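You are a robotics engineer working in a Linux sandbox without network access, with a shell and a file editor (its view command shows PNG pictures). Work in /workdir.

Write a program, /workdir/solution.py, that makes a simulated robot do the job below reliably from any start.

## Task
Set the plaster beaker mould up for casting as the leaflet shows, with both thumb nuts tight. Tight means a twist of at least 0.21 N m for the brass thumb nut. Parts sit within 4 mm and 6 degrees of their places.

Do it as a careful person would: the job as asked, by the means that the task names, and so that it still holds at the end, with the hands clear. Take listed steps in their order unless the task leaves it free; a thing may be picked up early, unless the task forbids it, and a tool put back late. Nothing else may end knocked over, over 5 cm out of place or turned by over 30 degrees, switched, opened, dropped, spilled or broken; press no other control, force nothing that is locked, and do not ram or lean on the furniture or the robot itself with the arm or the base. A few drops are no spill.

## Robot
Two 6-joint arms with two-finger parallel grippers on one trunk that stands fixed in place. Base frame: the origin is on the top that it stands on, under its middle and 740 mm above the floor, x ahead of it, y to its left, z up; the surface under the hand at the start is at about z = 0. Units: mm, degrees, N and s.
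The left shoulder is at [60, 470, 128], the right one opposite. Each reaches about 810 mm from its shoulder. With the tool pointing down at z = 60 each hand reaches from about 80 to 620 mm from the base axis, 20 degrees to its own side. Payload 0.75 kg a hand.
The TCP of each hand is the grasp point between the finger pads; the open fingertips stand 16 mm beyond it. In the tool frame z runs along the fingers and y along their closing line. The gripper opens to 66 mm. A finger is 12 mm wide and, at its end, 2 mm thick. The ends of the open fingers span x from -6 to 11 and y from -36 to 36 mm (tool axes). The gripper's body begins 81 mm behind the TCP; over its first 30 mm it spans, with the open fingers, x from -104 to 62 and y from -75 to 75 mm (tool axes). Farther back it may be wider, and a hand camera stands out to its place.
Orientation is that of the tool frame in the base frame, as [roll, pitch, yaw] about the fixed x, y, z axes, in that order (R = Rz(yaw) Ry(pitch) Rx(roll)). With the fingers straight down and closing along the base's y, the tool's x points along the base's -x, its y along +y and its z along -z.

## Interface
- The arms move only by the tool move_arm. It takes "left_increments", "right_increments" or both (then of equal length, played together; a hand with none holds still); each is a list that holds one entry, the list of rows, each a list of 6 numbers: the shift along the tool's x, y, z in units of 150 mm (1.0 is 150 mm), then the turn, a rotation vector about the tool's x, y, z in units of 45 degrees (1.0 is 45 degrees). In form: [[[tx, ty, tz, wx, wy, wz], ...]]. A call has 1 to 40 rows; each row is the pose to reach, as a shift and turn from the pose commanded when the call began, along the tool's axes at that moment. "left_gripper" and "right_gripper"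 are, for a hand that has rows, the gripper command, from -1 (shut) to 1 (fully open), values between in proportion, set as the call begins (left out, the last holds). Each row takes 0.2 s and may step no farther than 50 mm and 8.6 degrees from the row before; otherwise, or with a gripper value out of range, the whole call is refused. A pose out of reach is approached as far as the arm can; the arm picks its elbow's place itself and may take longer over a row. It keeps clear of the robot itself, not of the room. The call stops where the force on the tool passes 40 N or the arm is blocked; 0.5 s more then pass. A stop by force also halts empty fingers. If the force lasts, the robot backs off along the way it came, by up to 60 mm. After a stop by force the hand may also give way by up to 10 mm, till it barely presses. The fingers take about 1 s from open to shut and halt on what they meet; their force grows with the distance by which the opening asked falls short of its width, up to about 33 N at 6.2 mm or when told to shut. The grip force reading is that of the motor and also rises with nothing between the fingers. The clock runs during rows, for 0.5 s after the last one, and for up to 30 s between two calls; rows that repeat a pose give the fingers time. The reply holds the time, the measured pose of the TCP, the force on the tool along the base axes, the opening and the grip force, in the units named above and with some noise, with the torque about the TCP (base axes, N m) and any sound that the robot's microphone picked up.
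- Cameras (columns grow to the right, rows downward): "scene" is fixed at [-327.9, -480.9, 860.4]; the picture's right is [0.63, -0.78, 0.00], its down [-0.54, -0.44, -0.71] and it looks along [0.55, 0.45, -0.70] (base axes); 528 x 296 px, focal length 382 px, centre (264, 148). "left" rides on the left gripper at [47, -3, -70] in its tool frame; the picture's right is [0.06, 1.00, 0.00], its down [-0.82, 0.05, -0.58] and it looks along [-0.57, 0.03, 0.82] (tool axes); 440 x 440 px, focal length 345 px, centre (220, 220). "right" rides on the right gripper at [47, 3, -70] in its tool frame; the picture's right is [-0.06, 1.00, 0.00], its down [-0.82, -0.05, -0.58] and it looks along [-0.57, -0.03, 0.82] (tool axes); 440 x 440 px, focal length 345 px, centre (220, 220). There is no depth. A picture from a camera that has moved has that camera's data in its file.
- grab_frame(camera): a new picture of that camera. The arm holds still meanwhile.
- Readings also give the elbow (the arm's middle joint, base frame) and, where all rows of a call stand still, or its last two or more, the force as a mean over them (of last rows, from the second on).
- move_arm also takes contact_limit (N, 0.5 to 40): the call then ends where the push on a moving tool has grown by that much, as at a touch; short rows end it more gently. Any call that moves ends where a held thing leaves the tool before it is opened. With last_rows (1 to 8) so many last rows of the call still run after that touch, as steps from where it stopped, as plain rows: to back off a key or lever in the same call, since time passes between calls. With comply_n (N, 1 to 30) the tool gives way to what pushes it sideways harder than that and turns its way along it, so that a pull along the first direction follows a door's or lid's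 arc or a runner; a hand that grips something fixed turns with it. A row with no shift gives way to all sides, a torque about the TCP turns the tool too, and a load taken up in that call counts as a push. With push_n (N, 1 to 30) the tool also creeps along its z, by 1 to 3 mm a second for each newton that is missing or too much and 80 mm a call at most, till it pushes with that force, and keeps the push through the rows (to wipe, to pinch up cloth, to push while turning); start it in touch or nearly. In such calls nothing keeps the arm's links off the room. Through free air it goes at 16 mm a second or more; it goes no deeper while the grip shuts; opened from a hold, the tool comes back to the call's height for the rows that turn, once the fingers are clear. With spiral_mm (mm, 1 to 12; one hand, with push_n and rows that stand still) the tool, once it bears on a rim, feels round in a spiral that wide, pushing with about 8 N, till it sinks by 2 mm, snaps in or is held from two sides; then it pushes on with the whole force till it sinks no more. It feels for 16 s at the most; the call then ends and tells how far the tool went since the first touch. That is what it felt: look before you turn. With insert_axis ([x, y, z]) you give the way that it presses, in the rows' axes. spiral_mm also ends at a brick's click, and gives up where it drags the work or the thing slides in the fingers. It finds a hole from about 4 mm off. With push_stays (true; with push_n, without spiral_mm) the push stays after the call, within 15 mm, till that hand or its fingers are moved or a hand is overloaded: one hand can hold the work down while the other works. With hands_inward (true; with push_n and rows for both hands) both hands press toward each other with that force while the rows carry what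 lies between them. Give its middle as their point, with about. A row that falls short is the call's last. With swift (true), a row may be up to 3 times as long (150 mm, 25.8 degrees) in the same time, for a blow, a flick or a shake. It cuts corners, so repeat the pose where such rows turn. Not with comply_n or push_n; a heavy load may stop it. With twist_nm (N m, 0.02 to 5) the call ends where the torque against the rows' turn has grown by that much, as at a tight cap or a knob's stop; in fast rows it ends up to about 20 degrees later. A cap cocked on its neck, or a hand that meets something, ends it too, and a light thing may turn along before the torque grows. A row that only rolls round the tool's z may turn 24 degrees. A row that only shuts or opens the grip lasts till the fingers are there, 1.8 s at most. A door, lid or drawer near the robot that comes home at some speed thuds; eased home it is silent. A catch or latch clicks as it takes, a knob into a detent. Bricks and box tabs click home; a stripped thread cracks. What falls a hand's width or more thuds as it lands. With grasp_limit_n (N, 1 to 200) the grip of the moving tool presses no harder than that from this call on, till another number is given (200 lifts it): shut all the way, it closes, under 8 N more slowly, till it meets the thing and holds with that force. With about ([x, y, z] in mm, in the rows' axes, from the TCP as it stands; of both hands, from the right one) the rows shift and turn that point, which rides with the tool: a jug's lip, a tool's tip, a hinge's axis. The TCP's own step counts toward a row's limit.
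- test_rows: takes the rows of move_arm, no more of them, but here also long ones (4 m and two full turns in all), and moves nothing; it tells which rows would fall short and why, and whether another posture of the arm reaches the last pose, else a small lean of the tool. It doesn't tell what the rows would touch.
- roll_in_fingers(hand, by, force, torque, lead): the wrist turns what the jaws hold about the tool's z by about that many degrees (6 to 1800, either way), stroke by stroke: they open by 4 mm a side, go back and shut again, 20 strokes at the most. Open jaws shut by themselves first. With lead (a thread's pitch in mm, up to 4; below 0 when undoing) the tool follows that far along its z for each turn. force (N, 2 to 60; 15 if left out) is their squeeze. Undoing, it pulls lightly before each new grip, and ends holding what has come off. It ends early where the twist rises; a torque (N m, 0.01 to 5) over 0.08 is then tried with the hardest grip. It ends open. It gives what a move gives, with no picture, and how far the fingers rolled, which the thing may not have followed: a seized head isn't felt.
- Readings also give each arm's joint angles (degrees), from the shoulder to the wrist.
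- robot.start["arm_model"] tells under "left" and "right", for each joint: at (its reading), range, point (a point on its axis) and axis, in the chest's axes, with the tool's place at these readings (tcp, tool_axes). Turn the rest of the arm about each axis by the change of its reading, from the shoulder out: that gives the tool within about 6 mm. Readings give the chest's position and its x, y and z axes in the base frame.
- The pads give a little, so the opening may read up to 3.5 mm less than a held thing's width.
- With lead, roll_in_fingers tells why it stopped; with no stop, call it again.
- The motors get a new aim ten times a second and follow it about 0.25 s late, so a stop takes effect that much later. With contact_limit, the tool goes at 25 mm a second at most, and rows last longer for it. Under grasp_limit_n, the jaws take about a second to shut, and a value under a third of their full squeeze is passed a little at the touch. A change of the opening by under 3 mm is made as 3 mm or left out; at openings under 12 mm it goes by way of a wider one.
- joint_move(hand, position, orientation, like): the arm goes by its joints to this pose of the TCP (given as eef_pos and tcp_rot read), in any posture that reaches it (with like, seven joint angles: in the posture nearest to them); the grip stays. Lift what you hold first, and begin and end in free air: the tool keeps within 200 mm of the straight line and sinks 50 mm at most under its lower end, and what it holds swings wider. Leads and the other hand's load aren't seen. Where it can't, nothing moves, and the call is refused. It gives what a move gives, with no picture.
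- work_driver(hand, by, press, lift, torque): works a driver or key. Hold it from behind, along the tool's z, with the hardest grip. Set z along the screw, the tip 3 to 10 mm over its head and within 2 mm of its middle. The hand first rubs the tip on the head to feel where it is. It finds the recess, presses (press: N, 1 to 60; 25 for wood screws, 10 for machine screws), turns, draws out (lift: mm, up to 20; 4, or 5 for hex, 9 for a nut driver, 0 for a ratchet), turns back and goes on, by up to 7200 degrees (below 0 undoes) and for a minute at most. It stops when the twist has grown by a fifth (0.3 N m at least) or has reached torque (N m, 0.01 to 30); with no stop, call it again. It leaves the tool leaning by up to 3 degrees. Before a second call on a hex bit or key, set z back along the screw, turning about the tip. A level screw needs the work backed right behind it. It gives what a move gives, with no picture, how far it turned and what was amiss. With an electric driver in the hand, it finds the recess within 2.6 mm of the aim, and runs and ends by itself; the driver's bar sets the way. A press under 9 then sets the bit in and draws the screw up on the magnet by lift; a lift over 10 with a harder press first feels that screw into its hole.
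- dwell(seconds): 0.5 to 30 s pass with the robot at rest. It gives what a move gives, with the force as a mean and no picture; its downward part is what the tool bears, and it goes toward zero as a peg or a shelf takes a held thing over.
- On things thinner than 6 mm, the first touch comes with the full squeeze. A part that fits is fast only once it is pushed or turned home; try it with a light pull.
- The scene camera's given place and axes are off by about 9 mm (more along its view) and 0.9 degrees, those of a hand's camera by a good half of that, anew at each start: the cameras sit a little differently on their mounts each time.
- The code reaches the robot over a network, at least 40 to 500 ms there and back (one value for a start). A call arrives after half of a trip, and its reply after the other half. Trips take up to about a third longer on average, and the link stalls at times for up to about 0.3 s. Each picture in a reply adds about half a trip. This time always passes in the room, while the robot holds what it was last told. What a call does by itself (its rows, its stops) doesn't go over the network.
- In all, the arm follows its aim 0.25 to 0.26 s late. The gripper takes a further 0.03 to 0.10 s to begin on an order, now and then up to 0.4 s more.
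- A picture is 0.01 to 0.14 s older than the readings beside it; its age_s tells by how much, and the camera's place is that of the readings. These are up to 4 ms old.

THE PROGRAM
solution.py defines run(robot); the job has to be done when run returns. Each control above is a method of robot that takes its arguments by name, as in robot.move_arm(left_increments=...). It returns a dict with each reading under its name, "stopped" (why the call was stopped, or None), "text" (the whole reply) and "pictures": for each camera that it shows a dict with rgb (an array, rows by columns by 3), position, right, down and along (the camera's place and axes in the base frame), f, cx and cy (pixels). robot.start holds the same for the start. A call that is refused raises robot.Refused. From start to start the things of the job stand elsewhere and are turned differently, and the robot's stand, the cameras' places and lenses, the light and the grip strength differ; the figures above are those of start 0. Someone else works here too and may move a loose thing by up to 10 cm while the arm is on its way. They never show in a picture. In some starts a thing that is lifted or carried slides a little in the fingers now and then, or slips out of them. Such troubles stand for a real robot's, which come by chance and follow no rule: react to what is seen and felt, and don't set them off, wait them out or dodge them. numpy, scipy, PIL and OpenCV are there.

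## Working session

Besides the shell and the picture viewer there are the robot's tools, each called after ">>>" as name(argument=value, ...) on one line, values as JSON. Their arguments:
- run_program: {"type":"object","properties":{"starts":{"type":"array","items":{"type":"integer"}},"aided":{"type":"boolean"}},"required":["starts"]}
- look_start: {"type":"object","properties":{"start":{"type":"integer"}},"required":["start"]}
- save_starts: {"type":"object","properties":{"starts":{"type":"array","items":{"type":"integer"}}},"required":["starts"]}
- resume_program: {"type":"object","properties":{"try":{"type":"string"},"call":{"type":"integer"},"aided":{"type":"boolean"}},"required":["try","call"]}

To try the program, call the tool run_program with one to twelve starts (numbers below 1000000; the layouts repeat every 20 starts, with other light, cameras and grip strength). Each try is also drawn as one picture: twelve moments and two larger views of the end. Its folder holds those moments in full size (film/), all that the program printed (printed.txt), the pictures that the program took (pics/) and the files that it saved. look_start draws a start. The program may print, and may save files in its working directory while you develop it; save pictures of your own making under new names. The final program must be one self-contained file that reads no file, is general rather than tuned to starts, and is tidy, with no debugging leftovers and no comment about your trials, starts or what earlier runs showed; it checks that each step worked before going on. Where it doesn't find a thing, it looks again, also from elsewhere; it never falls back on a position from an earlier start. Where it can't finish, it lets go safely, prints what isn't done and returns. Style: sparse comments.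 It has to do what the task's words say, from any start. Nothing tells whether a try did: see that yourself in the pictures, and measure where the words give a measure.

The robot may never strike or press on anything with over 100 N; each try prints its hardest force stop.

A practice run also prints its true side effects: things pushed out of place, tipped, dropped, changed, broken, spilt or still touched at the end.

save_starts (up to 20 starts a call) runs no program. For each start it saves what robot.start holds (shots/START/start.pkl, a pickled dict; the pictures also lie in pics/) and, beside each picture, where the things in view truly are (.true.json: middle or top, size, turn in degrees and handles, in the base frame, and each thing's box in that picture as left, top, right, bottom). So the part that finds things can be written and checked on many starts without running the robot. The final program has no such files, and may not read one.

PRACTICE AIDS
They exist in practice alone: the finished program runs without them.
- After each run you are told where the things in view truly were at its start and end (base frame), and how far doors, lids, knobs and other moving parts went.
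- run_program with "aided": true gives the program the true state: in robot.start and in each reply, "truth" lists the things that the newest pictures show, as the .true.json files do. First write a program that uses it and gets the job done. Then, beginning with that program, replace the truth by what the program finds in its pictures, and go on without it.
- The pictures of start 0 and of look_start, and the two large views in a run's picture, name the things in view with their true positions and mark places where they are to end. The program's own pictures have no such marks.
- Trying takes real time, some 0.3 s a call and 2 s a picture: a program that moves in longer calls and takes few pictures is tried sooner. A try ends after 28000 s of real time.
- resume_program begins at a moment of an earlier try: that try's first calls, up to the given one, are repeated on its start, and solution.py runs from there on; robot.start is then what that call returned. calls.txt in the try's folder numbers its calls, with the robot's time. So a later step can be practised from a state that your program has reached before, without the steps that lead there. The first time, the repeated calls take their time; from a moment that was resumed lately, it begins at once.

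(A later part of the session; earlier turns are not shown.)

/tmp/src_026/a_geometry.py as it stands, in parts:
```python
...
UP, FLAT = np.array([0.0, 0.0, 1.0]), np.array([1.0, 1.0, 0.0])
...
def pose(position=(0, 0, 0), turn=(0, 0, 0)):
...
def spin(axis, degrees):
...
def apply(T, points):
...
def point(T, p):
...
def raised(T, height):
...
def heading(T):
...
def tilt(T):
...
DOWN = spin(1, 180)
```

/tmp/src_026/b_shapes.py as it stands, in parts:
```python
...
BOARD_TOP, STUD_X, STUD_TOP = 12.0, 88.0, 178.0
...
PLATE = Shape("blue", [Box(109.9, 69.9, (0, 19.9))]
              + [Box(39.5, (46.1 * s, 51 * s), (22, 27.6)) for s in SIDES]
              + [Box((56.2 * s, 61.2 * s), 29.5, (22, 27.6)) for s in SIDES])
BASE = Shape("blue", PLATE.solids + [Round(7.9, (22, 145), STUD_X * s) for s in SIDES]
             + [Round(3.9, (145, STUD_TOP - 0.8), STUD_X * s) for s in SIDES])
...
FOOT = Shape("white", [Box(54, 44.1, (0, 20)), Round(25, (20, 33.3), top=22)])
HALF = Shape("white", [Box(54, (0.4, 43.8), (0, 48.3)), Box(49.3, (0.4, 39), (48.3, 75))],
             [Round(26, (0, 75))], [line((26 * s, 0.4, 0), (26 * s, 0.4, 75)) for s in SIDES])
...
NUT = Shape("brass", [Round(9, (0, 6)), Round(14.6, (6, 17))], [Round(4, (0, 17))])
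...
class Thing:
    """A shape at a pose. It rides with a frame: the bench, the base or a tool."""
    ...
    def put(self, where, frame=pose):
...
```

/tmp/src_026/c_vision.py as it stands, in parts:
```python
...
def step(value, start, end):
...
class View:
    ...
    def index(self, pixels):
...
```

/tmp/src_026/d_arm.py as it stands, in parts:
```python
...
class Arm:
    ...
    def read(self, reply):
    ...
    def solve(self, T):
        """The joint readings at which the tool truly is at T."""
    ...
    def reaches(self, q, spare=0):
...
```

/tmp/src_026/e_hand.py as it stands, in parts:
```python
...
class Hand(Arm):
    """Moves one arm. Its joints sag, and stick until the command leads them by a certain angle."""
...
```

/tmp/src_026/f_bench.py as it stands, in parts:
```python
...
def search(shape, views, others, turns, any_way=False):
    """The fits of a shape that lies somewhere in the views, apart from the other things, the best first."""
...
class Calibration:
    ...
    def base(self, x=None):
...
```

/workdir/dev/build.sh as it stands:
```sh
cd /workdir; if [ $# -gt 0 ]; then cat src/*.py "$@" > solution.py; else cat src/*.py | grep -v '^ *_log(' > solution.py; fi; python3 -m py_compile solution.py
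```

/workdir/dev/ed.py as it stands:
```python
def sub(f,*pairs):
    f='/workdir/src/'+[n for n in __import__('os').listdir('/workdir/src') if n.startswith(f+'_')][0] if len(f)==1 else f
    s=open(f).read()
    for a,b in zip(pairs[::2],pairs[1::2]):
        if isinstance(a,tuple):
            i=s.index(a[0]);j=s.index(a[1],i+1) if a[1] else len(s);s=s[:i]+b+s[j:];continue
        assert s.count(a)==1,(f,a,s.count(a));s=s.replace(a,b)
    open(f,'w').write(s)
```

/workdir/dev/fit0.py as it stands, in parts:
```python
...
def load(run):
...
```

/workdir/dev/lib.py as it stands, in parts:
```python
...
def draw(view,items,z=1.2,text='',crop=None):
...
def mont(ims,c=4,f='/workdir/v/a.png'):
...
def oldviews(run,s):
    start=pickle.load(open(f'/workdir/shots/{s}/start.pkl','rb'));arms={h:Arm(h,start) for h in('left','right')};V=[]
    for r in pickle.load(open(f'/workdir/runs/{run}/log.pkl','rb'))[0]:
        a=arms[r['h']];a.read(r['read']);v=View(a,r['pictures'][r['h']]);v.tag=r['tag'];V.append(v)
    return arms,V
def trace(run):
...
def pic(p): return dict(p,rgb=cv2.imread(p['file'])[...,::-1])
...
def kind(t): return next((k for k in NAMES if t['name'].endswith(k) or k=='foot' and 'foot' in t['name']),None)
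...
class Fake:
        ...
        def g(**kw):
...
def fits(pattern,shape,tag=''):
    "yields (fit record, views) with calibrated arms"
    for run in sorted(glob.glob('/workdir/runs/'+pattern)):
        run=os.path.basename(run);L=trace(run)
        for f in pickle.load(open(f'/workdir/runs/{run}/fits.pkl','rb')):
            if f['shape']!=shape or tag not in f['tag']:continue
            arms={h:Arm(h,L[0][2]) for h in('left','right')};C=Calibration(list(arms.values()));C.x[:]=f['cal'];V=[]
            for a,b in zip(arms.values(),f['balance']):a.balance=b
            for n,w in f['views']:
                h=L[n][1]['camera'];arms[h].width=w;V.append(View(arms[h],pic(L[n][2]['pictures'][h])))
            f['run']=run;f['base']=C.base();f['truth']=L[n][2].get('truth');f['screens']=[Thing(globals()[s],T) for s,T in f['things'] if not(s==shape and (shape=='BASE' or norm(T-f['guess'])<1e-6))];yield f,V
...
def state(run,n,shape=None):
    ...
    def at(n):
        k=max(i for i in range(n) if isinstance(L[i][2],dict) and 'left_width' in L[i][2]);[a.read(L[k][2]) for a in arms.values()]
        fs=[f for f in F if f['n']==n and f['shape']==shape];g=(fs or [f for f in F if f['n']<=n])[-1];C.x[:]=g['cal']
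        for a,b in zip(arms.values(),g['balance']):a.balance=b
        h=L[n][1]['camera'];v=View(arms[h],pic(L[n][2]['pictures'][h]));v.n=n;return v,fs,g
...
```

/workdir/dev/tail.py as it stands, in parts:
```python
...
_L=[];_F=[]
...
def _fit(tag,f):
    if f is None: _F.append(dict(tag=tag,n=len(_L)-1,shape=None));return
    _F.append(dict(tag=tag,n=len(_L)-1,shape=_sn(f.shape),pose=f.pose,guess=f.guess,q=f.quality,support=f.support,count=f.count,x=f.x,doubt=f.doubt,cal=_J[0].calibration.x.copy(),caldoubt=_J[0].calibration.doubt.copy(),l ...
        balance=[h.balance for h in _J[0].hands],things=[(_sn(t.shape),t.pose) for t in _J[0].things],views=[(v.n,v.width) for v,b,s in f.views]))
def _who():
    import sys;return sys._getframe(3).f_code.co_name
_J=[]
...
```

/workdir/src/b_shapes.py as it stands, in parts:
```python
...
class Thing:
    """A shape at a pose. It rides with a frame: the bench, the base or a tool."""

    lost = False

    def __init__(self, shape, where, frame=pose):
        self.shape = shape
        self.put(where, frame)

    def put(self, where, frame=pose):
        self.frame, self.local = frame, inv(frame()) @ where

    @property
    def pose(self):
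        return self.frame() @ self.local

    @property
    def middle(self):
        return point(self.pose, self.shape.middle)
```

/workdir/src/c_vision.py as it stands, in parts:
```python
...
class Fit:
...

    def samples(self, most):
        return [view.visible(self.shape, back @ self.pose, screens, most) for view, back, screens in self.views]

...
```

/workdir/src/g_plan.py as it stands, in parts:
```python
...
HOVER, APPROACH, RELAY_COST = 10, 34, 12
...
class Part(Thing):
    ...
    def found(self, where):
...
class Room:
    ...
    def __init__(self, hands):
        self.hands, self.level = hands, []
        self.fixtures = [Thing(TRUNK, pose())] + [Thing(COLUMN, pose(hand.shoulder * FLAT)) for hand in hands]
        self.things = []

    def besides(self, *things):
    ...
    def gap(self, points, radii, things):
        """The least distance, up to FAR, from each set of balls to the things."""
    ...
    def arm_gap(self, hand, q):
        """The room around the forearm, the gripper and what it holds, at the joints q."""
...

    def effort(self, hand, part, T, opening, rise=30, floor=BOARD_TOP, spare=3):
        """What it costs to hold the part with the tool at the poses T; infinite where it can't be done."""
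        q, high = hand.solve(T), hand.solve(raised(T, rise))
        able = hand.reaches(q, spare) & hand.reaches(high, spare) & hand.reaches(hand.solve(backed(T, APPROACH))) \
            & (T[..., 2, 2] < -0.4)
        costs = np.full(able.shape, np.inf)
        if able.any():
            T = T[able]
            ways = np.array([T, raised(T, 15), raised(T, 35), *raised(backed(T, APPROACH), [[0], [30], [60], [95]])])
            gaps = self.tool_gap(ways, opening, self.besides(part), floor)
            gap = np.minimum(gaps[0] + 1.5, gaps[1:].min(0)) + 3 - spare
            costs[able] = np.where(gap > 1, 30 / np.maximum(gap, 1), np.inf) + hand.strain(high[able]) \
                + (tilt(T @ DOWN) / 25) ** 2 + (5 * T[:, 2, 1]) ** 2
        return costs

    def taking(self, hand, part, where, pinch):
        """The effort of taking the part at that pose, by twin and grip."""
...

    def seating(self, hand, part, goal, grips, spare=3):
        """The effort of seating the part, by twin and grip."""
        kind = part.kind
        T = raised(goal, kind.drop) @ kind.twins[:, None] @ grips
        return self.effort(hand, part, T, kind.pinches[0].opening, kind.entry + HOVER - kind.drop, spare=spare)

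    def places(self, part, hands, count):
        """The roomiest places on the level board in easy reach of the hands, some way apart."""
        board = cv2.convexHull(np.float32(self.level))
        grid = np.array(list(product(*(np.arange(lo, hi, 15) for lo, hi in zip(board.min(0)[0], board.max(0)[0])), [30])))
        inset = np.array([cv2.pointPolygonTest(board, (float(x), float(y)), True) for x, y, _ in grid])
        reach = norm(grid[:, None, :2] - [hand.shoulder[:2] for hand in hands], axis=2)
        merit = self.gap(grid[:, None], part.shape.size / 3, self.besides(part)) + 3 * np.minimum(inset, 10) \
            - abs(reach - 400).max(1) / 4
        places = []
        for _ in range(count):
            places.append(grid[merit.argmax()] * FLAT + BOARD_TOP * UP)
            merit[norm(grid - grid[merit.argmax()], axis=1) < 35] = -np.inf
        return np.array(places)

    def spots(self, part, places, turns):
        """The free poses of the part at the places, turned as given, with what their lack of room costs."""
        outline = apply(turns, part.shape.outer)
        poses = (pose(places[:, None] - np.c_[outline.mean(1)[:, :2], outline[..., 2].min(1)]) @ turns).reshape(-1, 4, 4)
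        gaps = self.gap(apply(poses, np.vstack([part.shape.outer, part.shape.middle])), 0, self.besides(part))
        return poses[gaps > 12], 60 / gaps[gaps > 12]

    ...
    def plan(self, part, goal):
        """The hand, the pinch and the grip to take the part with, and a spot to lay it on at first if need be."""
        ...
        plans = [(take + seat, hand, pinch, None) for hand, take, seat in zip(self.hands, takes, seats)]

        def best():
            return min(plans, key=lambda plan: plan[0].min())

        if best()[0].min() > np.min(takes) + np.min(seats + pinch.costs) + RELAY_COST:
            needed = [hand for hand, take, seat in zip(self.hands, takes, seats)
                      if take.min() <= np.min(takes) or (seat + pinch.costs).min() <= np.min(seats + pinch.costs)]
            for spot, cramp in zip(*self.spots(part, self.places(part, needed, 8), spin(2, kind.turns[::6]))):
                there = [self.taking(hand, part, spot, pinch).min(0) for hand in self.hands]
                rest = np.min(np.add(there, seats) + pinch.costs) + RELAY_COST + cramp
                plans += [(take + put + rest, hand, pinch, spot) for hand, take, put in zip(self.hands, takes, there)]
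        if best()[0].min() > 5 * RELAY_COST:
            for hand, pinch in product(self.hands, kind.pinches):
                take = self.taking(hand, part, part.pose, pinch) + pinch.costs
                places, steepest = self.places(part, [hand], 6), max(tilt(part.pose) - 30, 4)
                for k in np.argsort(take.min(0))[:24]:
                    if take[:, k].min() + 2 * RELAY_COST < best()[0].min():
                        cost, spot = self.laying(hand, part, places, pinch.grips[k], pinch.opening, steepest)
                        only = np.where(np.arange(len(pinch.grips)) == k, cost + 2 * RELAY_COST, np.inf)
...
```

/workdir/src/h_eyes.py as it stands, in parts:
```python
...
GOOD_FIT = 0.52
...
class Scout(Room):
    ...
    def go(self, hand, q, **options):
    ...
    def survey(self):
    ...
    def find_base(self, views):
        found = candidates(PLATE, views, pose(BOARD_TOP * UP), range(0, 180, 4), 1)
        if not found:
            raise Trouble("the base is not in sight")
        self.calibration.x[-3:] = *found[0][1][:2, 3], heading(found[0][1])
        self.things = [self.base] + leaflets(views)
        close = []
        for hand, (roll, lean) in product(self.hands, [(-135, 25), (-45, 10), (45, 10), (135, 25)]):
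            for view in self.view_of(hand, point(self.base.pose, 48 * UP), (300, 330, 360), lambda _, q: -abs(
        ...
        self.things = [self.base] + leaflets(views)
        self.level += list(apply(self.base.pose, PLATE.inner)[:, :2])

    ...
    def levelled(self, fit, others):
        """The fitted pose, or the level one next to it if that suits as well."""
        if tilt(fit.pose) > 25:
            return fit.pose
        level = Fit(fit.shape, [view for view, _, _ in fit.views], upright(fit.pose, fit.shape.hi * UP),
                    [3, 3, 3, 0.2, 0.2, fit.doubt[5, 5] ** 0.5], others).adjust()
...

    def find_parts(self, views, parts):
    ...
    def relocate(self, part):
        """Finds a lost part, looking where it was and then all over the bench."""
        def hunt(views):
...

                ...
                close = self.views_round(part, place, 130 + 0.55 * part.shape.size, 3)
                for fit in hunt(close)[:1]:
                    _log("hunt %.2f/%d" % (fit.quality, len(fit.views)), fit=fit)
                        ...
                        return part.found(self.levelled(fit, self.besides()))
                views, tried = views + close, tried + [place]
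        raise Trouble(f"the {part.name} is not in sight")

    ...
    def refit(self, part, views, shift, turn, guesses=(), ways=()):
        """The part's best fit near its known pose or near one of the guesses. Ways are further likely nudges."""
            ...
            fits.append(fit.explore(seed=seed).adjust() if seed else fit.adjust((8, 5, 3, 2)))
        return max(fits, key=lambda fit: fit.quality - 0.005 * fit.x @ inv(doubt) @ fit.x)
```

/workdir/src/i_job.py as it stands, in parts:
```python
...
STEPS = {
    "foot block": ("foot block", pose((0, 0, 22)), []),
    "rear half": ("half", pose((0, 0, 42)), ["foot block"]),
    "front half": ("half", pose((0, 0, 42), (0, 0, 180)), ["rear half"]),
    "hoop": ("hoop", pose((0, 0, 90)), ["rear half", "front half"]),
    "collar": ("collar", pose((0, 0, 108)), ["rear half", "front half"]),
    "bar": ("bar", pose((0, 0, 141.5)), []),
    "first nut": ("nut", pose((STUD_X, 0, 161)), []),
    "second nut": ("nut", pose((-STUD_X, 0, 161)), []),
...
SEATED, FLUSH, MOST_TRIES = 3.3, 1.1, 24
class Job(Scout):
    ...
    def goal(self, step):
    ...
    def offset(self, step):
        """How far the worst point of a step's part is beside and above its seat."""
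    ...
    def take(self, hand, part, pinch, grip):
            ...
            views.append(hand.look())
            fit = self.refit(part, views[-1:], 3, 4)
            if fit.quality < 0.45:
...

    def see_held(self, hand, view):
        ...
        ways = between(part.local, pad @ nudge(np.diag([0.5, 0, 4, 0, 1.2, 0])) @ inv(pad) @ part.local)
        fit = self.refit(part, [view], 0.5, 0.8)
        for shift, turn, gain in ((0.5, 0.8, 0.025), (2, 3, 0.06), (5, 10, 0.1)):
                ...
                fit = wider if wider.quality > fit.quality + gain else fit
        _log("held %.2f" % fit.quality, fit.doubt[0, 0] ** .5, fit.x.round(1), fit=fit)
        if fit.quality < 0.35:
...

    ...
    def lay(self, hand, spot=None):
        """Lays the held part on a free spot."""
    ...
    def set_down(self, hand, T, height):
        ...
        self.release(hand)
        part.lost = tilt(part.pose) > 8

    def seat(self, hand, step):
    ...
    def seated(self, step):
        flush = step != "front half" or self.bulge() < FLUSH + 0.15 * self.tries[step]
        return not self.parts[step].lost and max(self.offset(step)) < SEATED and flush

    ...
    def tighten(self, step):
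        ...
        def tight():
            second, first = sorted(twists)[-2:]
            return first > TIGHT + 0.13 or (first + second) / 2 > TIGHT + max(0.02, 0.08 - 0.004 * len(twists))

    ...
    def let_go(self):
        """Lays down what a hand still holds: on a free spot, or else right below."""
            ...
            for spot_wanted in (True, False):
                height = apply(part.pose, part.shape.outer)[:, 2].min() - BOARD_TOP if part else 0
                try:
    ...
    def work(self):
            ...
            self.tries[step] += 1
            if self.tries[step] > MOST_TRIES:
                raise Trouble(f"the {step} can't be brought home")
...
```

```bash
cd /workdir; grep -v -e review runs/027_start11/log.txt | sed -n '/DONE collar/,$p' | head -8| cut -c1-130; echo;  grep -v -e review runs/027_start9/log.txt | sed -n '/DONE second/,$p' | cut -c1-130; echo; grep -v -e review -e held runs/027_start7/log.txt | sed -n '/DONE front/,/DONE hoop/p' | head -12 | cut -c1-130; python3 dev/cmp.py 027_start9 FUNNEL "slip funnel" held inspect hunt take
```

```text
327 DONE collar
327 plan right lean 1 relay 0
338 held 0.95 0.5 [-0.3  0.1 -0.2 -0.1  0.1  0.1]
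349 plan right lean 12 relay 0
359 held 0.96 0.5 [-0.2  0.2  0.1 -0.  -0.  -0. ]
369 plan right lean 11 relay 0
379 held 0.94 0.5 [-0.2  0.1  0.2 -0.  -0.   0.1]
389 plan right lean 12 relay 0

899 DONE second nut
899 plan right lean 2 relay 0
910 held 0.94 0.5 [-0.1  0.1  0.   0.  -0.1 -0. ]
927 plan left lean 5 
939 held 0.69 2.02507151753882 [ 1.1 -0.8  5.  -0.1  1.4 -0. ]
941 held 0.70 0.5 [ 0.1  0.  -0.   0.   0.   0. ]
958 held 0.61 0.5 [-0.2 -0.1 -0.1  0.4 -0.5  0. ]
958 low [3.8 2.8] [ 2.2 -2.4  1.6  1.4 -2.2  0.8]
963 saw 0.35 [6.6 3. ] 
965 saw 0.30 [6.7 2. ] 
971 saw 0.32 [1.4 0.5] 
973 saw 0.29 [0.7 0.9] 
983 hunt 0.68/3
983 found [369  58 184] 67
983 plan right lean 30 
994 held 0.54 0.5 [ 0.1 -0.2 -0.2 -0.  -0.1 -0. ]
996 held 0.60 0.5 [-0.1 -0.1 -0.1 -0.   0.   0. ]
1014 held 0.64 0.5 [-0.1 -0.1 -0.1 -0.2  0.4 -0. ]
1014 low [1.9 1.1] [ 0.3 -1.   0.6  0.5  0.9  0.5]
1019 saw 0.92 [ 1.7 -0.6] 
1019 DONE funnel

163 DONE front half
163 plan right lean 17 
192 low [ 3.  29.9] [-0.7 -0.4 25.1  6.   0.1  0.3]
197 saw 0.68 [ 9.3 35.6] bulge 1.3
200 saw 0.93 [10.3 29.9] bulge 1.2
200 plan left lean 18 
243 low [ 4.9 17.8] [ 2.   2.8 11.7  7.2  0.6  1. ]
248 saw 0.66 [ 3.5 20.3] bulge 0.7
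250 saw 0.67 [ 3.6 21.2] bulge 0.4
270 saw 0.67 [ 0.7 11.4] bulge 0.5
272 saw 0.71 [5.  2.5] bulge 0.4
287 saw 0.74 [5.7 7.5] bulge 0.3
027_start9
  902 take q0.94 [462 -97  43] err [-2.6  3.4  0.3] tilt 0.4/0
  904 take q0.96 [463 -97  44] err [-2.3  3.2  0.5] tilt 0.2/0
  910 held q0.94 [464 -95  71] err [-2.9  3.6  0.9] tilt 0.2/0
  931 take q0.67 [244  -1  22] err [ -5.4   2.  -16.8] tilt 0.3/0
  933 take q0.69 [243  -1  24] err [ -5.8   1.6 -14.6] tilt 2.0/0
  939 held q0.69 [243  -5  54] err [-7.3  0.1 -9.6] tilt 0.7/2
  941 held q0.70 [371  75 214] err [-7.8  0.5 -8.9] tilt 0.1/2
  958 held q0.61 [368  76 174] err [ -7.1  -1.1 -17.9] tilt 2.6/6
  963 inspec q0.35 [375  77 173] err [  1.4  22.1 -10.6] tilt 4.4/67
  965 inspec q0.30 [374  75 172] err [  0.5  20.5 -12.3] tilt 5.9/67
  971 inspec q0.32 [372  76 172] err [ -2.5  21.3 -11.6] tilt 1.1/67
  973 inspec q0.29 [372  77 173] err [ -2.4  22.  -10.9] tilt 0.8/67
  983 hunt q0.68 [369  58 184] err [-4.8  3.5  0.2] tilt 66.6/67
  986 take q0.60 [369  58 183] err [-4.9  2.7 -1. ] tilt 66.6/67
  988 take q0.65 [369  58 184] err [-4.8  2.7 -0.2] tilt 66.7/67
  994 held q0.54 [369  58 212] err [-5.1  2.8  0. ] tilt 66.3/66
  996 held q0.60 [372  78 213] err [-4.5  4.3  0.3] tilt 0.2/0
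  1014 held q0.64 [371  77 173] err [-3.8  3.7  0.1] tilt 1.1/1
  1019 inspec q0.92 [372  76 172] err [-4.4  3.  -0.2] tilt 0.2/0
```

```bash
cd /workdir; python3 dev/show.py 027_start9 928 941 -s FUNNEL -z 0.8
```

```text
931 take  FUNNEL 66/66/204 [ 0.5 -0.7  1.8 -0.1 -0.5  0. ]
933 take  FUNNEL 70/70/207 [ 0.7  0.1  1.7  1.  -0.7 -0. ] FUNNEL 68/68/406 [ 0.6 -0.3  0.5 -1.1 -1.1 -0. ]
939 take  FUNNEL 62/62/159 [ 0.3 -0.3  0.1  0.8  0.8  0. ] FUNNEL 63/63/160 [ 0.2 -0.1  0.2  1.1  0.7  0. ] FUNNEL 68/68/156 [ 1.1 -0.8  5.  -0.1  1.4 -0. ] FUNNEL 73/73/154 [-1.5 -5.3 -1.9 -5.5  1.5 -0. ] FUNNEL 68/68/156 [ 1.1 -0.8  5.  -0.1  1.4 -0. ]
941 see_seating  FUNNEL 69/69/156 [ 0.1  0.  -0.   0.   0.   0. ] FUNNEL 70/70/158 [ 0.1  0.  -0.7  0.   0.1 -0. ] FUNNEL 71/71/156 [ 0.7  0.2  0.   0.2 -0.5  0. ] FUNNEL 77/77/141 [-4.6 -2.   5.3  3.8  6.4  0. ] FUNNEL 69/69/156 [ 0.1  0.  -0.   0.   0.   0. ] BASE 56/95/133 BAR 81/92/131 [ 0.  -0.3  0.   0.2 -0.   0. ]
```

View /workdir/v/a.png

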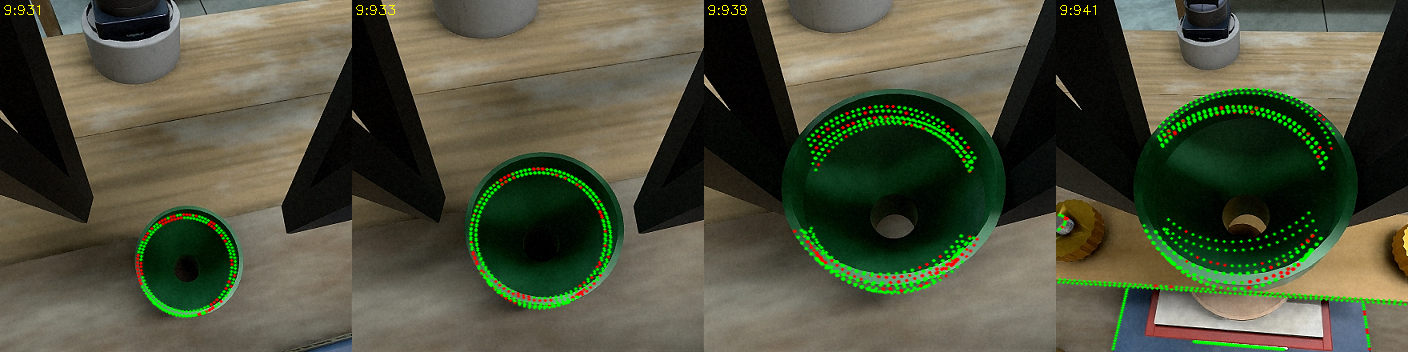

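```bash
cd /workdir; cat >> dev/lib.py <<'E'
def _log(*a,**k):print(*a)
def job(run,n):
    "a Job rebuilt from the last fit record at or before call n"
    L=trace(run);f=[f for f in pickle.load(open(f'/workdir/runs/{run}/fits.pkl','rb')) if f['shape'] and f['n']<=n][-1]
    class R:start=L[0][2];Refused=KeyError
    H=[Hand(R,s) for s in('left','right')];H[0].other,H[1].other=H[::-1];J=Job(H);J.calibration.x[:]=f['cal'];J.calibration.doubt=f['caldoubt'];J.level=f['level']
    k=max(i for i in range(n+1) if isinstance(L[i][2],dict) and 'left_width' in L[i][2])
    for h,b in zip(H,f['balance']):h.balance=b;h.read(L[k][2])
    P=list(J.parts.values())
    for s,T in f['things']:
        sh=globals()[s]
        if sh is BASE:t=J.base
        elif P and P[0].shape is sh:t=P.pop(0);t.put(T);t.lost=T[2,3]<-500
        else:t=Thing(sh,T)
        J.things.append(t)
    def view(m):
        h=H[L[m][1]['camera']=='right'];w=h.width;h.width=next(L[i][2][h.side+'_width'] for i in range(m,-1,-1) if isinstance(L[i][2],dict) and 'left_width' in L[i][2]);v=View(h,pic(L[m][2]['pictures'][h.side]));h.width=w;v.n=m;return v
    J.view,J.L=view,L;return J
E
cat > /tmp/c.py <<'E'
exec(open('/workdir/dev/lib.py').read())
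J=job('027_start11',352);p=J.parts['bar'];pin=p.kind.pinches[0];g=J.goal('bar')
for h in J.hands:
    print(h.side,h.errors[:6].round(1))
    for sp in (3,2,1,0):print(sp,J.seating(h,p,g,pin.grips,sp).min())
    T=(g@p.kind.twins[:,None]@pin.grips).reshape(-1,4,4)
    q=h.solve(raised(T,46.5));k=np.argsort(-q[:,2])[:6];print(q[k].round())
E
python3 /tmp/c.py
```

```text
left [ 0.4  0.1  0.  -1.6 -1.2 -0.5]
3 1.7325301239784268
2 1.6439619437415693
1 1.5642900834293958
0 1.4922382429633476
[[-77.   9.  88.  34.  66. 115.]
 [-76.  10.  87.  33.  66. -64.]
 [-75.  11.  86.  33.  65. 117.]
 [-74.  11.  84.  33.  66. -62.]
 [-73.  13.  83.  32.  65. 119.]
 [-75.  11.  83.  27.  70. 121.]]
right [ 0.5 -0.1 -0.3 -1.8 -0.7  3. ]
3 inf
2 inf
1 inf
0 8.090104145820195
[[  70.   46.   28.  -36.  104. -102.]
 [  72.   46.   27.  -36.  106. -101.]
 [  70.   47.   26.  -36.  105.   77.]
 [  73.   47.   26.  -36.  107. -100.]
 [  71.   47.   26.  -36.  106.   78.]
 [  73.   48.   25.  -36.  108.   79.]]
```

```bash
cd /workdir; cat > /tmp/c.py <<'E'
exec(open('/workdir/dev/lib.py').read())
J=job('027_start11',352);p=J.parts['bar'];pin=p.kind.pinches[0];g=J.goal('bar')
print(cv2.convexHull(np.float32(J.level))[:,0].round().tolist())
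for pl in J.places(p,J.hands,14):
    S,c=J.spots(p,pl[None],spin(2,p.kind.turns[::6]))
    print(pl.round(),[(round(heading(s)),[round(float(J.taking(h,p,s,pin).min()),1) for h in J.hands]) for s in S])
E
python3 /tmp/c.py
```

```text
[[510.0, -21.0], [456.0, 343.0], [357.0, 314.0], [233.0, 101.0], [223.0, 77.0], [200.0, 16.0], [191.0, -10.0], [355.0, -277.0], [469.0, -152.0]]
[341. 203.  12.] [(0, [1.0, inf]), (30, [1.0, inf]), (120, [1.0, inf]), (150, [1.0, inf])]
[386. 188.  12.] [(0, [1.0, inf]), (30, [1.0, inf]), (120, [1.0, inf]), (150, [1.0, inf])]
[431. 173.  12.] [(0, [1.0, inf]), (30, [1.0, inf]), (120, [1.0, inf]), (150, [1.0, inf])]
[371. 233.  12.] [(0, [1.0, inf]), (30, [1.0, inf]), (60, [1.0, inf]), (90, [1.0, inf]), (120, [1.0, inf]), (150, [1.0, inf])]
[ 281. -142.   12.] []
[416. 218.  12.] [(0, [1.0, inf]), (30, [1.0, inf]), (60, [1.0, inf]), (90, [1.0, inf]), (120, [1.0, inf]), (150, [1.0, inf])]
[341. 263.  12.] [(0, [1.0, inf]), (30, [1.0, inf]), (60, [1.0, inf]), (90, [1.0, inf]), (120, [1.0, inf]), (150, [1.0, inf])]
[401. 263.  12.] [(0, [1.0, inf]), (30, [1.0, inf]), (60, [1.0, inf]), (90, [1.0, inf]), (120, [1.0, inf]), (150, [1.0, inf])]
[296. 188.  12.] [(0, [1.0, inf]), (150, [1.0, inf])]
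[461. 143.  12.] [(120, [1.0, inf])]
[371. 293.  12.] [(0, [1.0, inf]), (30, [1.0, inf]), (60, [1.0, inf]), (90, [1.0, inf]), (120, [1.0, inf]), (150, [1.0, inf])]
[401. 143.  12.] [(0, [1.0, inf]), (150, [1.0, inf])]
[356. 158.  12.] [(0, [1.0, inf]), (150, [1.1, inf])]
[266. -97.  12.] [(150, [14.1, 2.5])]
```

```bash
cd /workdir; python3 -c "
import cv2,glob,numpy as np
f=sorted(glob.glob('runs/027_start11/film/*'));print(f[-3:])
a=cv2.imread(f[-1]);print(a.shape);cv2.imwrite('v/a.png',cv2.resize(a,None,fx=700/a.shape[1],fy=700/a.shape[1]))"
```

```text
['runs/027_start11/film/09_977s.png', 'runs/027_start11/film/10_1206s.png', 'runs/027_start11/film/11_1346s.png']
(400, 640, 3)
```

View /workdir/v/a.png

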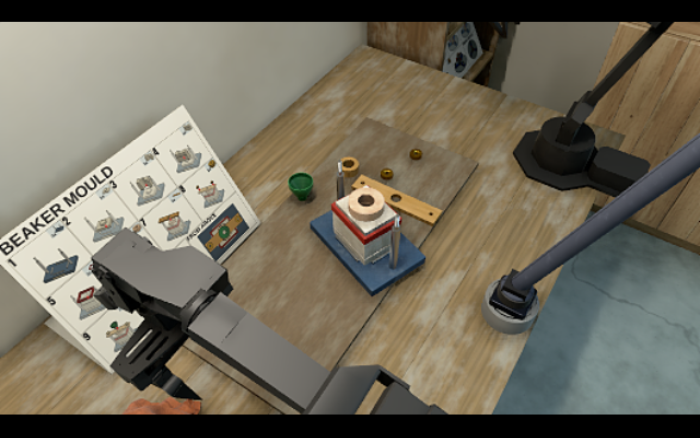

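```bash
cd /workdir; cat > /tmp/c.py <<'E'
exec(open('/workdir/dev/lib.py').read())
J=job('027_start6',68);p=J.parts['foot block'];p.lost=True
F=[f for f in pickle.load(open('runs/027_start6/fits.pkl','rb')) if f['tag']=='hunt'][0]
V=[J.view(n) for n,w in F['views']]
fs=search(FOOT,V,J.besides(),p.kind.turns,True)
for f in fs[:14]:print('%.2f %.2f'%(f.quality,f.support),f.count,point(f.pose,FOOT.middle).round(),round(tilt(f.pose)),round(heading(f.pose)))
up=next(f for f in fs if tilt(f.pose)<10)
mont([draw(v,[(FOOT,inv(v.camera)@f.pose)],.8) for f in (fs[0],up) for v in V],3)
E
python3 /tmp/c.py
```

```text
0.82 0.82 719 [434. 276.  16.] 180 -90
0.82 0.82 719 [434. 276.  16.] 180 -90
0.82 0.82 719 [434. 276.  16.] 180 -90
0.82 0.82 719 [434. 276.  16.] 180 -90
0.82 0.82 719 [434. 276.  16.] 180 -90
0.82 0.82 719 [434. 276.  16.] 180 -90
0.82 0.82 719 [434. 276.  16.] 180 -90
0.82 0.82 719 [434. 276.  16.] 180 -90
0.82 0.82 719 [434. 276.  16.] 180 90
0.82 0.82 719 [434. 276.  16.] 180 90
0.82 0.82 719 [434. 276.  16.] 180 90
0.82 0.82 719 [434. 276.  16.] 180 90
0.82 0.82 719 [434. 276.  16.] 180 90
0.77 0.77 780 [434. 276.  30.] 0 90
```

View /workdir/v/a.png

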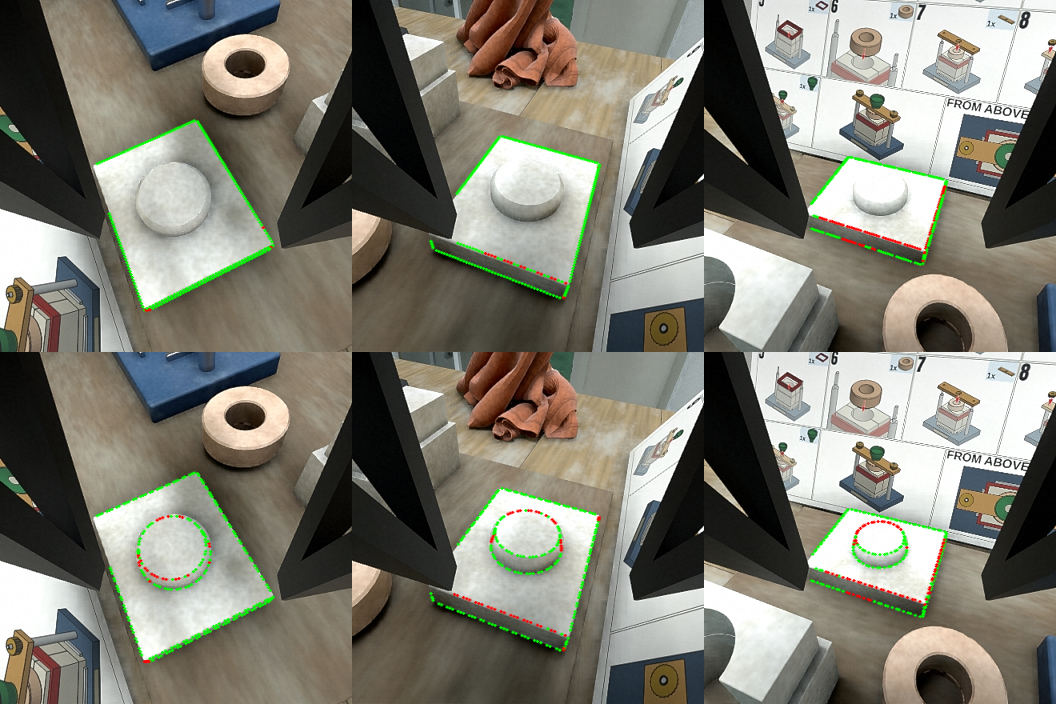

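```bash
cd /workdir; cat > /tmp/e.py <<'E'
exec(open('/workdir/dev/ed.py').read())
sub('c','''    def samples(self, most):
''','''    @property
    def evidence(self):
        """Grows with the length of the edges that the fit accounts for."""
        return (self.quality - 0.35) * sum(map(len, self.samples(2000)))

    def samples(self, most):
''')
sub('h',('                for fit in hunt(close)[:1]:','                views, tried = views + close'),'''                fits = [fit for fit in hunt(close) if fit.quality > GOOD_FIT and len(fit.views) > 1]
                if fits:
                    fit = max(fits, key=lambda fit: fit.evidence)
                    _log("hunt %.2f/%d" % (fit.quality, len(fit.views)), fit=fit)
                    return part.found(self.levelled(fit, self.besides()))
''',
'''fit.x @ inv(doubt) @ fit.x)
''','''fit.x @ inv(doubt) @ fit.x)

    def track(self, part, view, spans, ways=()):
        """The part's fit within the first span of shift and turn, or within a wider one if that gains enough."""
        fit = None
        for shift, turn, gain in spans:
            if not fit or fit.quality < 1 - 2.5 * gain:
                wider = self.refit(part, [view], shift, turn, ways=ways)
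                fit = wider if not fit or wider.quality > fit.quality + gain else fit
        return fit
''')
sub('i',('        fit = self.refit(part, [view], 0.5, 0.8)','        _log("held'),'''        fit = self.track(part, view, [(0.5, 0.8, 0), (2, 3, 0.06), (5, 10, 0.1)], ways)
''',
'fit = self.refit(part, views[-1:], 3, 4)','fit = self.track(part, views[-1], [(3, 4, 0), (9, 6, 0.1)])',
'        part.lost = tilt(part.pose) > 8\n','        part.lost = tilt(part.pose) > 8 or abs(part.bottom - BOARD_TOP) > 5\n',
'apply(part.pose, part.shape.outer)[:, 2].min() - BOARD_TOP if part','part.bottom - BOARD_TOP if part',
'''            if self.tries[step] > MOST_TRIES:''','''            self.spare = max(0, 3 - self.tries[step] // 4)
            if self.tries[step] > MOST_TRIES:''')
sub('h',('''        fit = None
        for shift''','        return fit\n'),'''        fit = self.refit(part, [view], *spans[0])
        for shift, turn, gain in spans[1:]:
            if fit.quality < 1 - 2.5 * gain:
                wider = self.refit(part, [view], shift, turn, ways=ways)
                fit = wider if wider.quality > fit.quality + gain else fit
''')
sub('i','[(0.5, 0.8, 0), (2','[(0.5, 0.8), (0.5, 0.8, 0.025), (2','(3, 4, 0), (9','(3, 4), (9')
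sub('b','''        return point(self.pose, self.shape.middle)
''','''        return point(self.pose, self.shape.middle)

    @property
    def bottom(self):
        return apply(self.pose, self.shape.outer)[:, 2].min()
''')
sub('g','self.hands, self.level = hands, []','self.hands, self.level, self.spare = hands, [], 3',
'floor=BOARD_TOP, spare=3):\n        """What it costs to hold the part with the tool at the poses T; infinite where it can\'t be done."""\n',
'floor=BOARD_TOP, spare=None):\n        """What it costs to hold the part with the tool at the poses T; infinite where it can\'t be done."""\n        spare = self.spare if spare is None else spare\n',
'def seating(self, hand, part, goal, grips, spare=3)','def seating(self, hand, part, goal, grips, spare=None)',
('        board = cv2.convexHull','        places = []'),'''        low, high = np.min(self.level, 0), np.max(self.level, 0)
        grid = np.array(list(product(*map(np.arange, low - 90, high + 30, (15, 15)), [30])))
        inset = np.minimum(grid[:, :2] - low, high - grid[:, :2]).min(1)
        reach = norm(grid[:, None, :2] - [hand.shoulder[:2] for hand in hands], axis=2)
        merit = self.gap(grid[:, None], (part.shape.hi - part.shape.lo)[1] / 2 + 15, self.besides(part)) \\
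            + 3 * np.clip(inset, -10, 20) - abs(reach - 400).max(1) / 5 - np.maximum(0, reach.max(1) - 580)
''',
'''        return poses[gaps > 12], 60 / gaps[gaps > 12]''','''        middles = point(poses, part.shape.middle)[:, :2]
        inset = np.minimum(middles - np.min(self.level, 0), np.max(self.level, 0) - middles).min(1)
        return poses[gaps > 12], 60 / gaps[gaps > 12] + 1.5 * RELAY_COST * step(inset[gaps > 12], 20, -10)''',
'self.places(part, needed, 8)','self.places(part, needed, 16)',
'''                rest = np.min(np.add(there, seats) + pinch.costs) + RELAY_COST + cramp
''','''                rest = min(np.min(np.add(there, seats) + pinch.costs),
                           np.min(np.min(there + pinch.costs, 1) + np.min(seats + pinch.costs, 1)) + RELAY_COST)
                rest += RELAY_COST + cramp
''')
sub('h','self.level += list(apply(self.base.pose, PLATE.inner)[:, :2])','self.level += list(apply(self.base.pose, 0.6 * PLATE.inner)[:, :2])')
E
python3 /tmp/e.py; sed -i 's/import sys;return sys._getframe(3).f_code.co_name/import sys;n=sys._getframe(3).f_code.co_name;return sys._getframe(4).f_code.co_name if n=="track" else n/' dev/tail.py; cat dev/plan.py; cat > /tmp/c.py <<'E'
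exec(open('/workdir/dev/lib.py').read())
for n in (329,352):
    J=job('027_start11',n);p=J.parts['bar'];t=time.time();h,pin,g,s=J.plan(p,J.goal('bar'));print(h.side,s[:3,3],heading(s),time.time()-t)
E
python3 /tmp/c.py
```

```text
exec(open('/workdir/dev/lib.py').read())
NM={'foot':'foot block','slip funnel':'funnel'}
class Rb: pass
def room_of(s):
    r=Rb();r.start=pickle.load(open(f'/workdir/shots/{s}/start.pkl','rb'));H=[Hand(r,h) for h in('left','right')]
    R=Job(H);tr=truth(s);bd=[t for t in tr if 'board' in t['name']][0]['centre'];R.things=[R.base]+list(R.parts.values())
    for t in tr:
        c=np.array(t['centre']);k=kind(t)
        if 'clamp base' in t['name']: R.calibration.x[-3:]=*c[:2],t['yaw'];R.level+=list(apply(R.base.pose,PLATE.inner)[:,:2])
        elif 'leaflet' in t['name']: R.things.append(Thing(LEAFLET,pose(c-(96,0,133))@spin(1,27)))
        elif k:
            d=c[:2]-bd[:2];o=abs(d)-(160,370);i=o.argmax();out=np.zeros(3);out[i]=np.sign(d[i])
            T=pose(c,np.cross(UP,out)*t['tilt'])@spin(2,t['yaw'])@pose(-NAMES[k].middle)
            if k=='ring':R.things.append(Thing(RING,T))
            else: next(p for p in R.parts.values() if p.lost and p.name==NM.get(k,k)).found(T)
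            if t['tilt']<3 and T[2,3]>8:R.level.append(c[:2])
    return R
def px(p):return tuple(np.int32([(500-p[1])*.45,(620-p[0])*.45]))
if __name__=='__main__':
  I=[]
  for s in range(20):
    R=room_of(s);o=[];t0=time.time();tr=0;im=np.full((280,450,3),255,np.uint8)
    for t in R.besides():
        for p in apply(t.pose,t.shape.creases[:,:3]):cv2.circle(im,px(p),0,(0,0,0))
    for st,p in R.parts.items():
        txt='';g=R.goal(st)
        try:
            for _ in range(4*(not p.lost)):
                h,pi,G,spot=R.plan(p,g);txt+='%s%d'%(h.side[0].upper(),round(tilt(G@DOWN)))
                if spot is None:
                    h.joints=h.solve(raised(p.pose@G,26));h.held=p;h.width=pi.width;p.put(raised(p.pose,26),h.tool)
                    c=R.seating(h,p,g,G)[:,0];t1=time.time();legs=R.route(h,h.leaning(raised(g@p.kind.twins[c.argmin()]@G,p.kind.entry+22)));tr=max(tr,time.time()-t1)
                    Q=np.vstack([l for l in legs if len(l)]);P=(h.tool(Q)@p.local)[:,:3,3]
                    if not h.reaches(Q,-3).all() or abs(np.diff(Q,axis=0)).max()>40:txt+='BAD'
                    for a,b in zip(P,P[1:]):cv2.line(im,px(a),px(b),(0,170,0) if b[2]<50 else (0,140,255) if b[2]<100 else (0,0,255),1,cv2.LINE_AA)
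                    break
                txt+='(%d)'%tilt(spot);p.put(spot)
        except Trouble as e: txt+='FAIL'+str(e)[:12]
        for h in R.hands:h.held=None
        p.found(g)
        if p.shape is NUT:
            try:h,G,sw=R.plan_strokes(p);txt+='/%s%d:%d'%(h.side[0],round(tilt(G@DOWN)),sw)
            except Trouble:txt+='/FAIL'
        o.append(p.name[:3]+' '+txt)
    print(s,' '.join(o),'%ds %.1f'%(time.time()-t0,tr),flush=True);I.append(im)
  mont(I[:9],3)
right [221.78 -98.05  12.  ] 150.0 1.3341214656829834
right [221.78 -98.05  12.  ] 150.0 1.3381695747375488
```

```bash
cd /workdir; cat > /tmp/e.py <<'E'
exec(open('/workdir/dev/ed.py').read())
sub('i','max(0.02, 0.08 - 0.004 * len(twists))','max(0.02, 0.12 - 0.006 * len(twists))',
'''        return not self.parts[step].lost and max(self.offset(step)) < SEATED and flush''',
'''        part, (beside, above) = self.parts[step], self.offset(step)
        return not part.lost and above < SEATED and beside < SEATED * (2 if part.shape is NUT else 1) and flush''')
E
python3 /tmp/e.py; cat > dev/chaos.py <<'E'

_R=np.random.default_rng()
_ORDER=["first nut","funnel","collar","second nut","hoop","bar","rear half"]
def _work(self):
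    global _R
    views=self.survey();self.find_parts(views,list(self.parts.values()))
    _R=np.random.default_rng(int(abs(self.calibration.x[-1])*100));order=list(_R.permutation(_ORDER))
    for step in order*2:
        if len(_L)>620:break
        part=self.parts[step];self.dropped=0;print(step[:6],end=':')
        for k in range(7):
            self.spare=max(0,3-k//2)
            try:
                for p in self.parts.values():
                    if p.lost and p is part:
                        self.relocate(p);ts=[t for t in _L[-1][2].get('truth') or [] if p.name[:4] in t['name']]
                        t=min(ts,key=lambda t:norm(p.middle-t['centre']),default=None)
                        _log('f%d/%s e%s'%(tilt(p.pose),t and t['tilt'],t and round(norm(p.middle-t['centre']))),loud=1)
                hand,pinch,grip,spot=self.plan(part,self.goal(step))
                if self.dropped:_log('p%d'%part.kind.pinches.index(pinch),'' if spot is None else '>%d'%tilt(spot),loud=1)
                if spot is None and self.dropped and tilt(part.pose)<5:print('OK',end='|');break
                self.take(hand,part,pinch,grip)
                if self.dropped:
                    self.lay(hand,spot)
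                    if spot is None:print('OK',end='|');break
                    continue
                self.dropped=1;place=self.places(part,[hand],1)[0]
                P=pose(place+(45+part.shape.size/2)*UP,Rotation.random(4000,random_state=_R.integers(1e6)).as_rotvec(degrees=True))@pose(-part.shape.middle)
                q=hand.solve(P@inv(part.local));ok=hand.reaches(q,4)&(tilt(P@inv(part.local)@DOWN)<(50 if part.shape is HALF else 85));P,q=P[ok],q[ok]
                for i in np.argsort(-tilt(P)):
                    if self.arm_gap(hand,q[i])>15:
                        try:self.go(hand,q[i]);break
                        except Trouble:pass
                hand.grip(66);part.put(raised(part.pose,-40));hand.held,part.lost=None,True
            except Trouble as e:
                _log('!',str(e)[:40],loud=1);self.let_go();part.lost=True
                if 'no grip' in str(e) and k>3 or 'in sight' in str(e):break
        else:print('FAIL',end='|')
        part.lost=False
    self.done=set(STEPS)
Job.work=_work
Job.goal=lambda self,step:self.base.pose@STEPS[step][1]
E
sh dev/build.sh dev/tail.py dev/chaos.py
```

```text
(no output)
```

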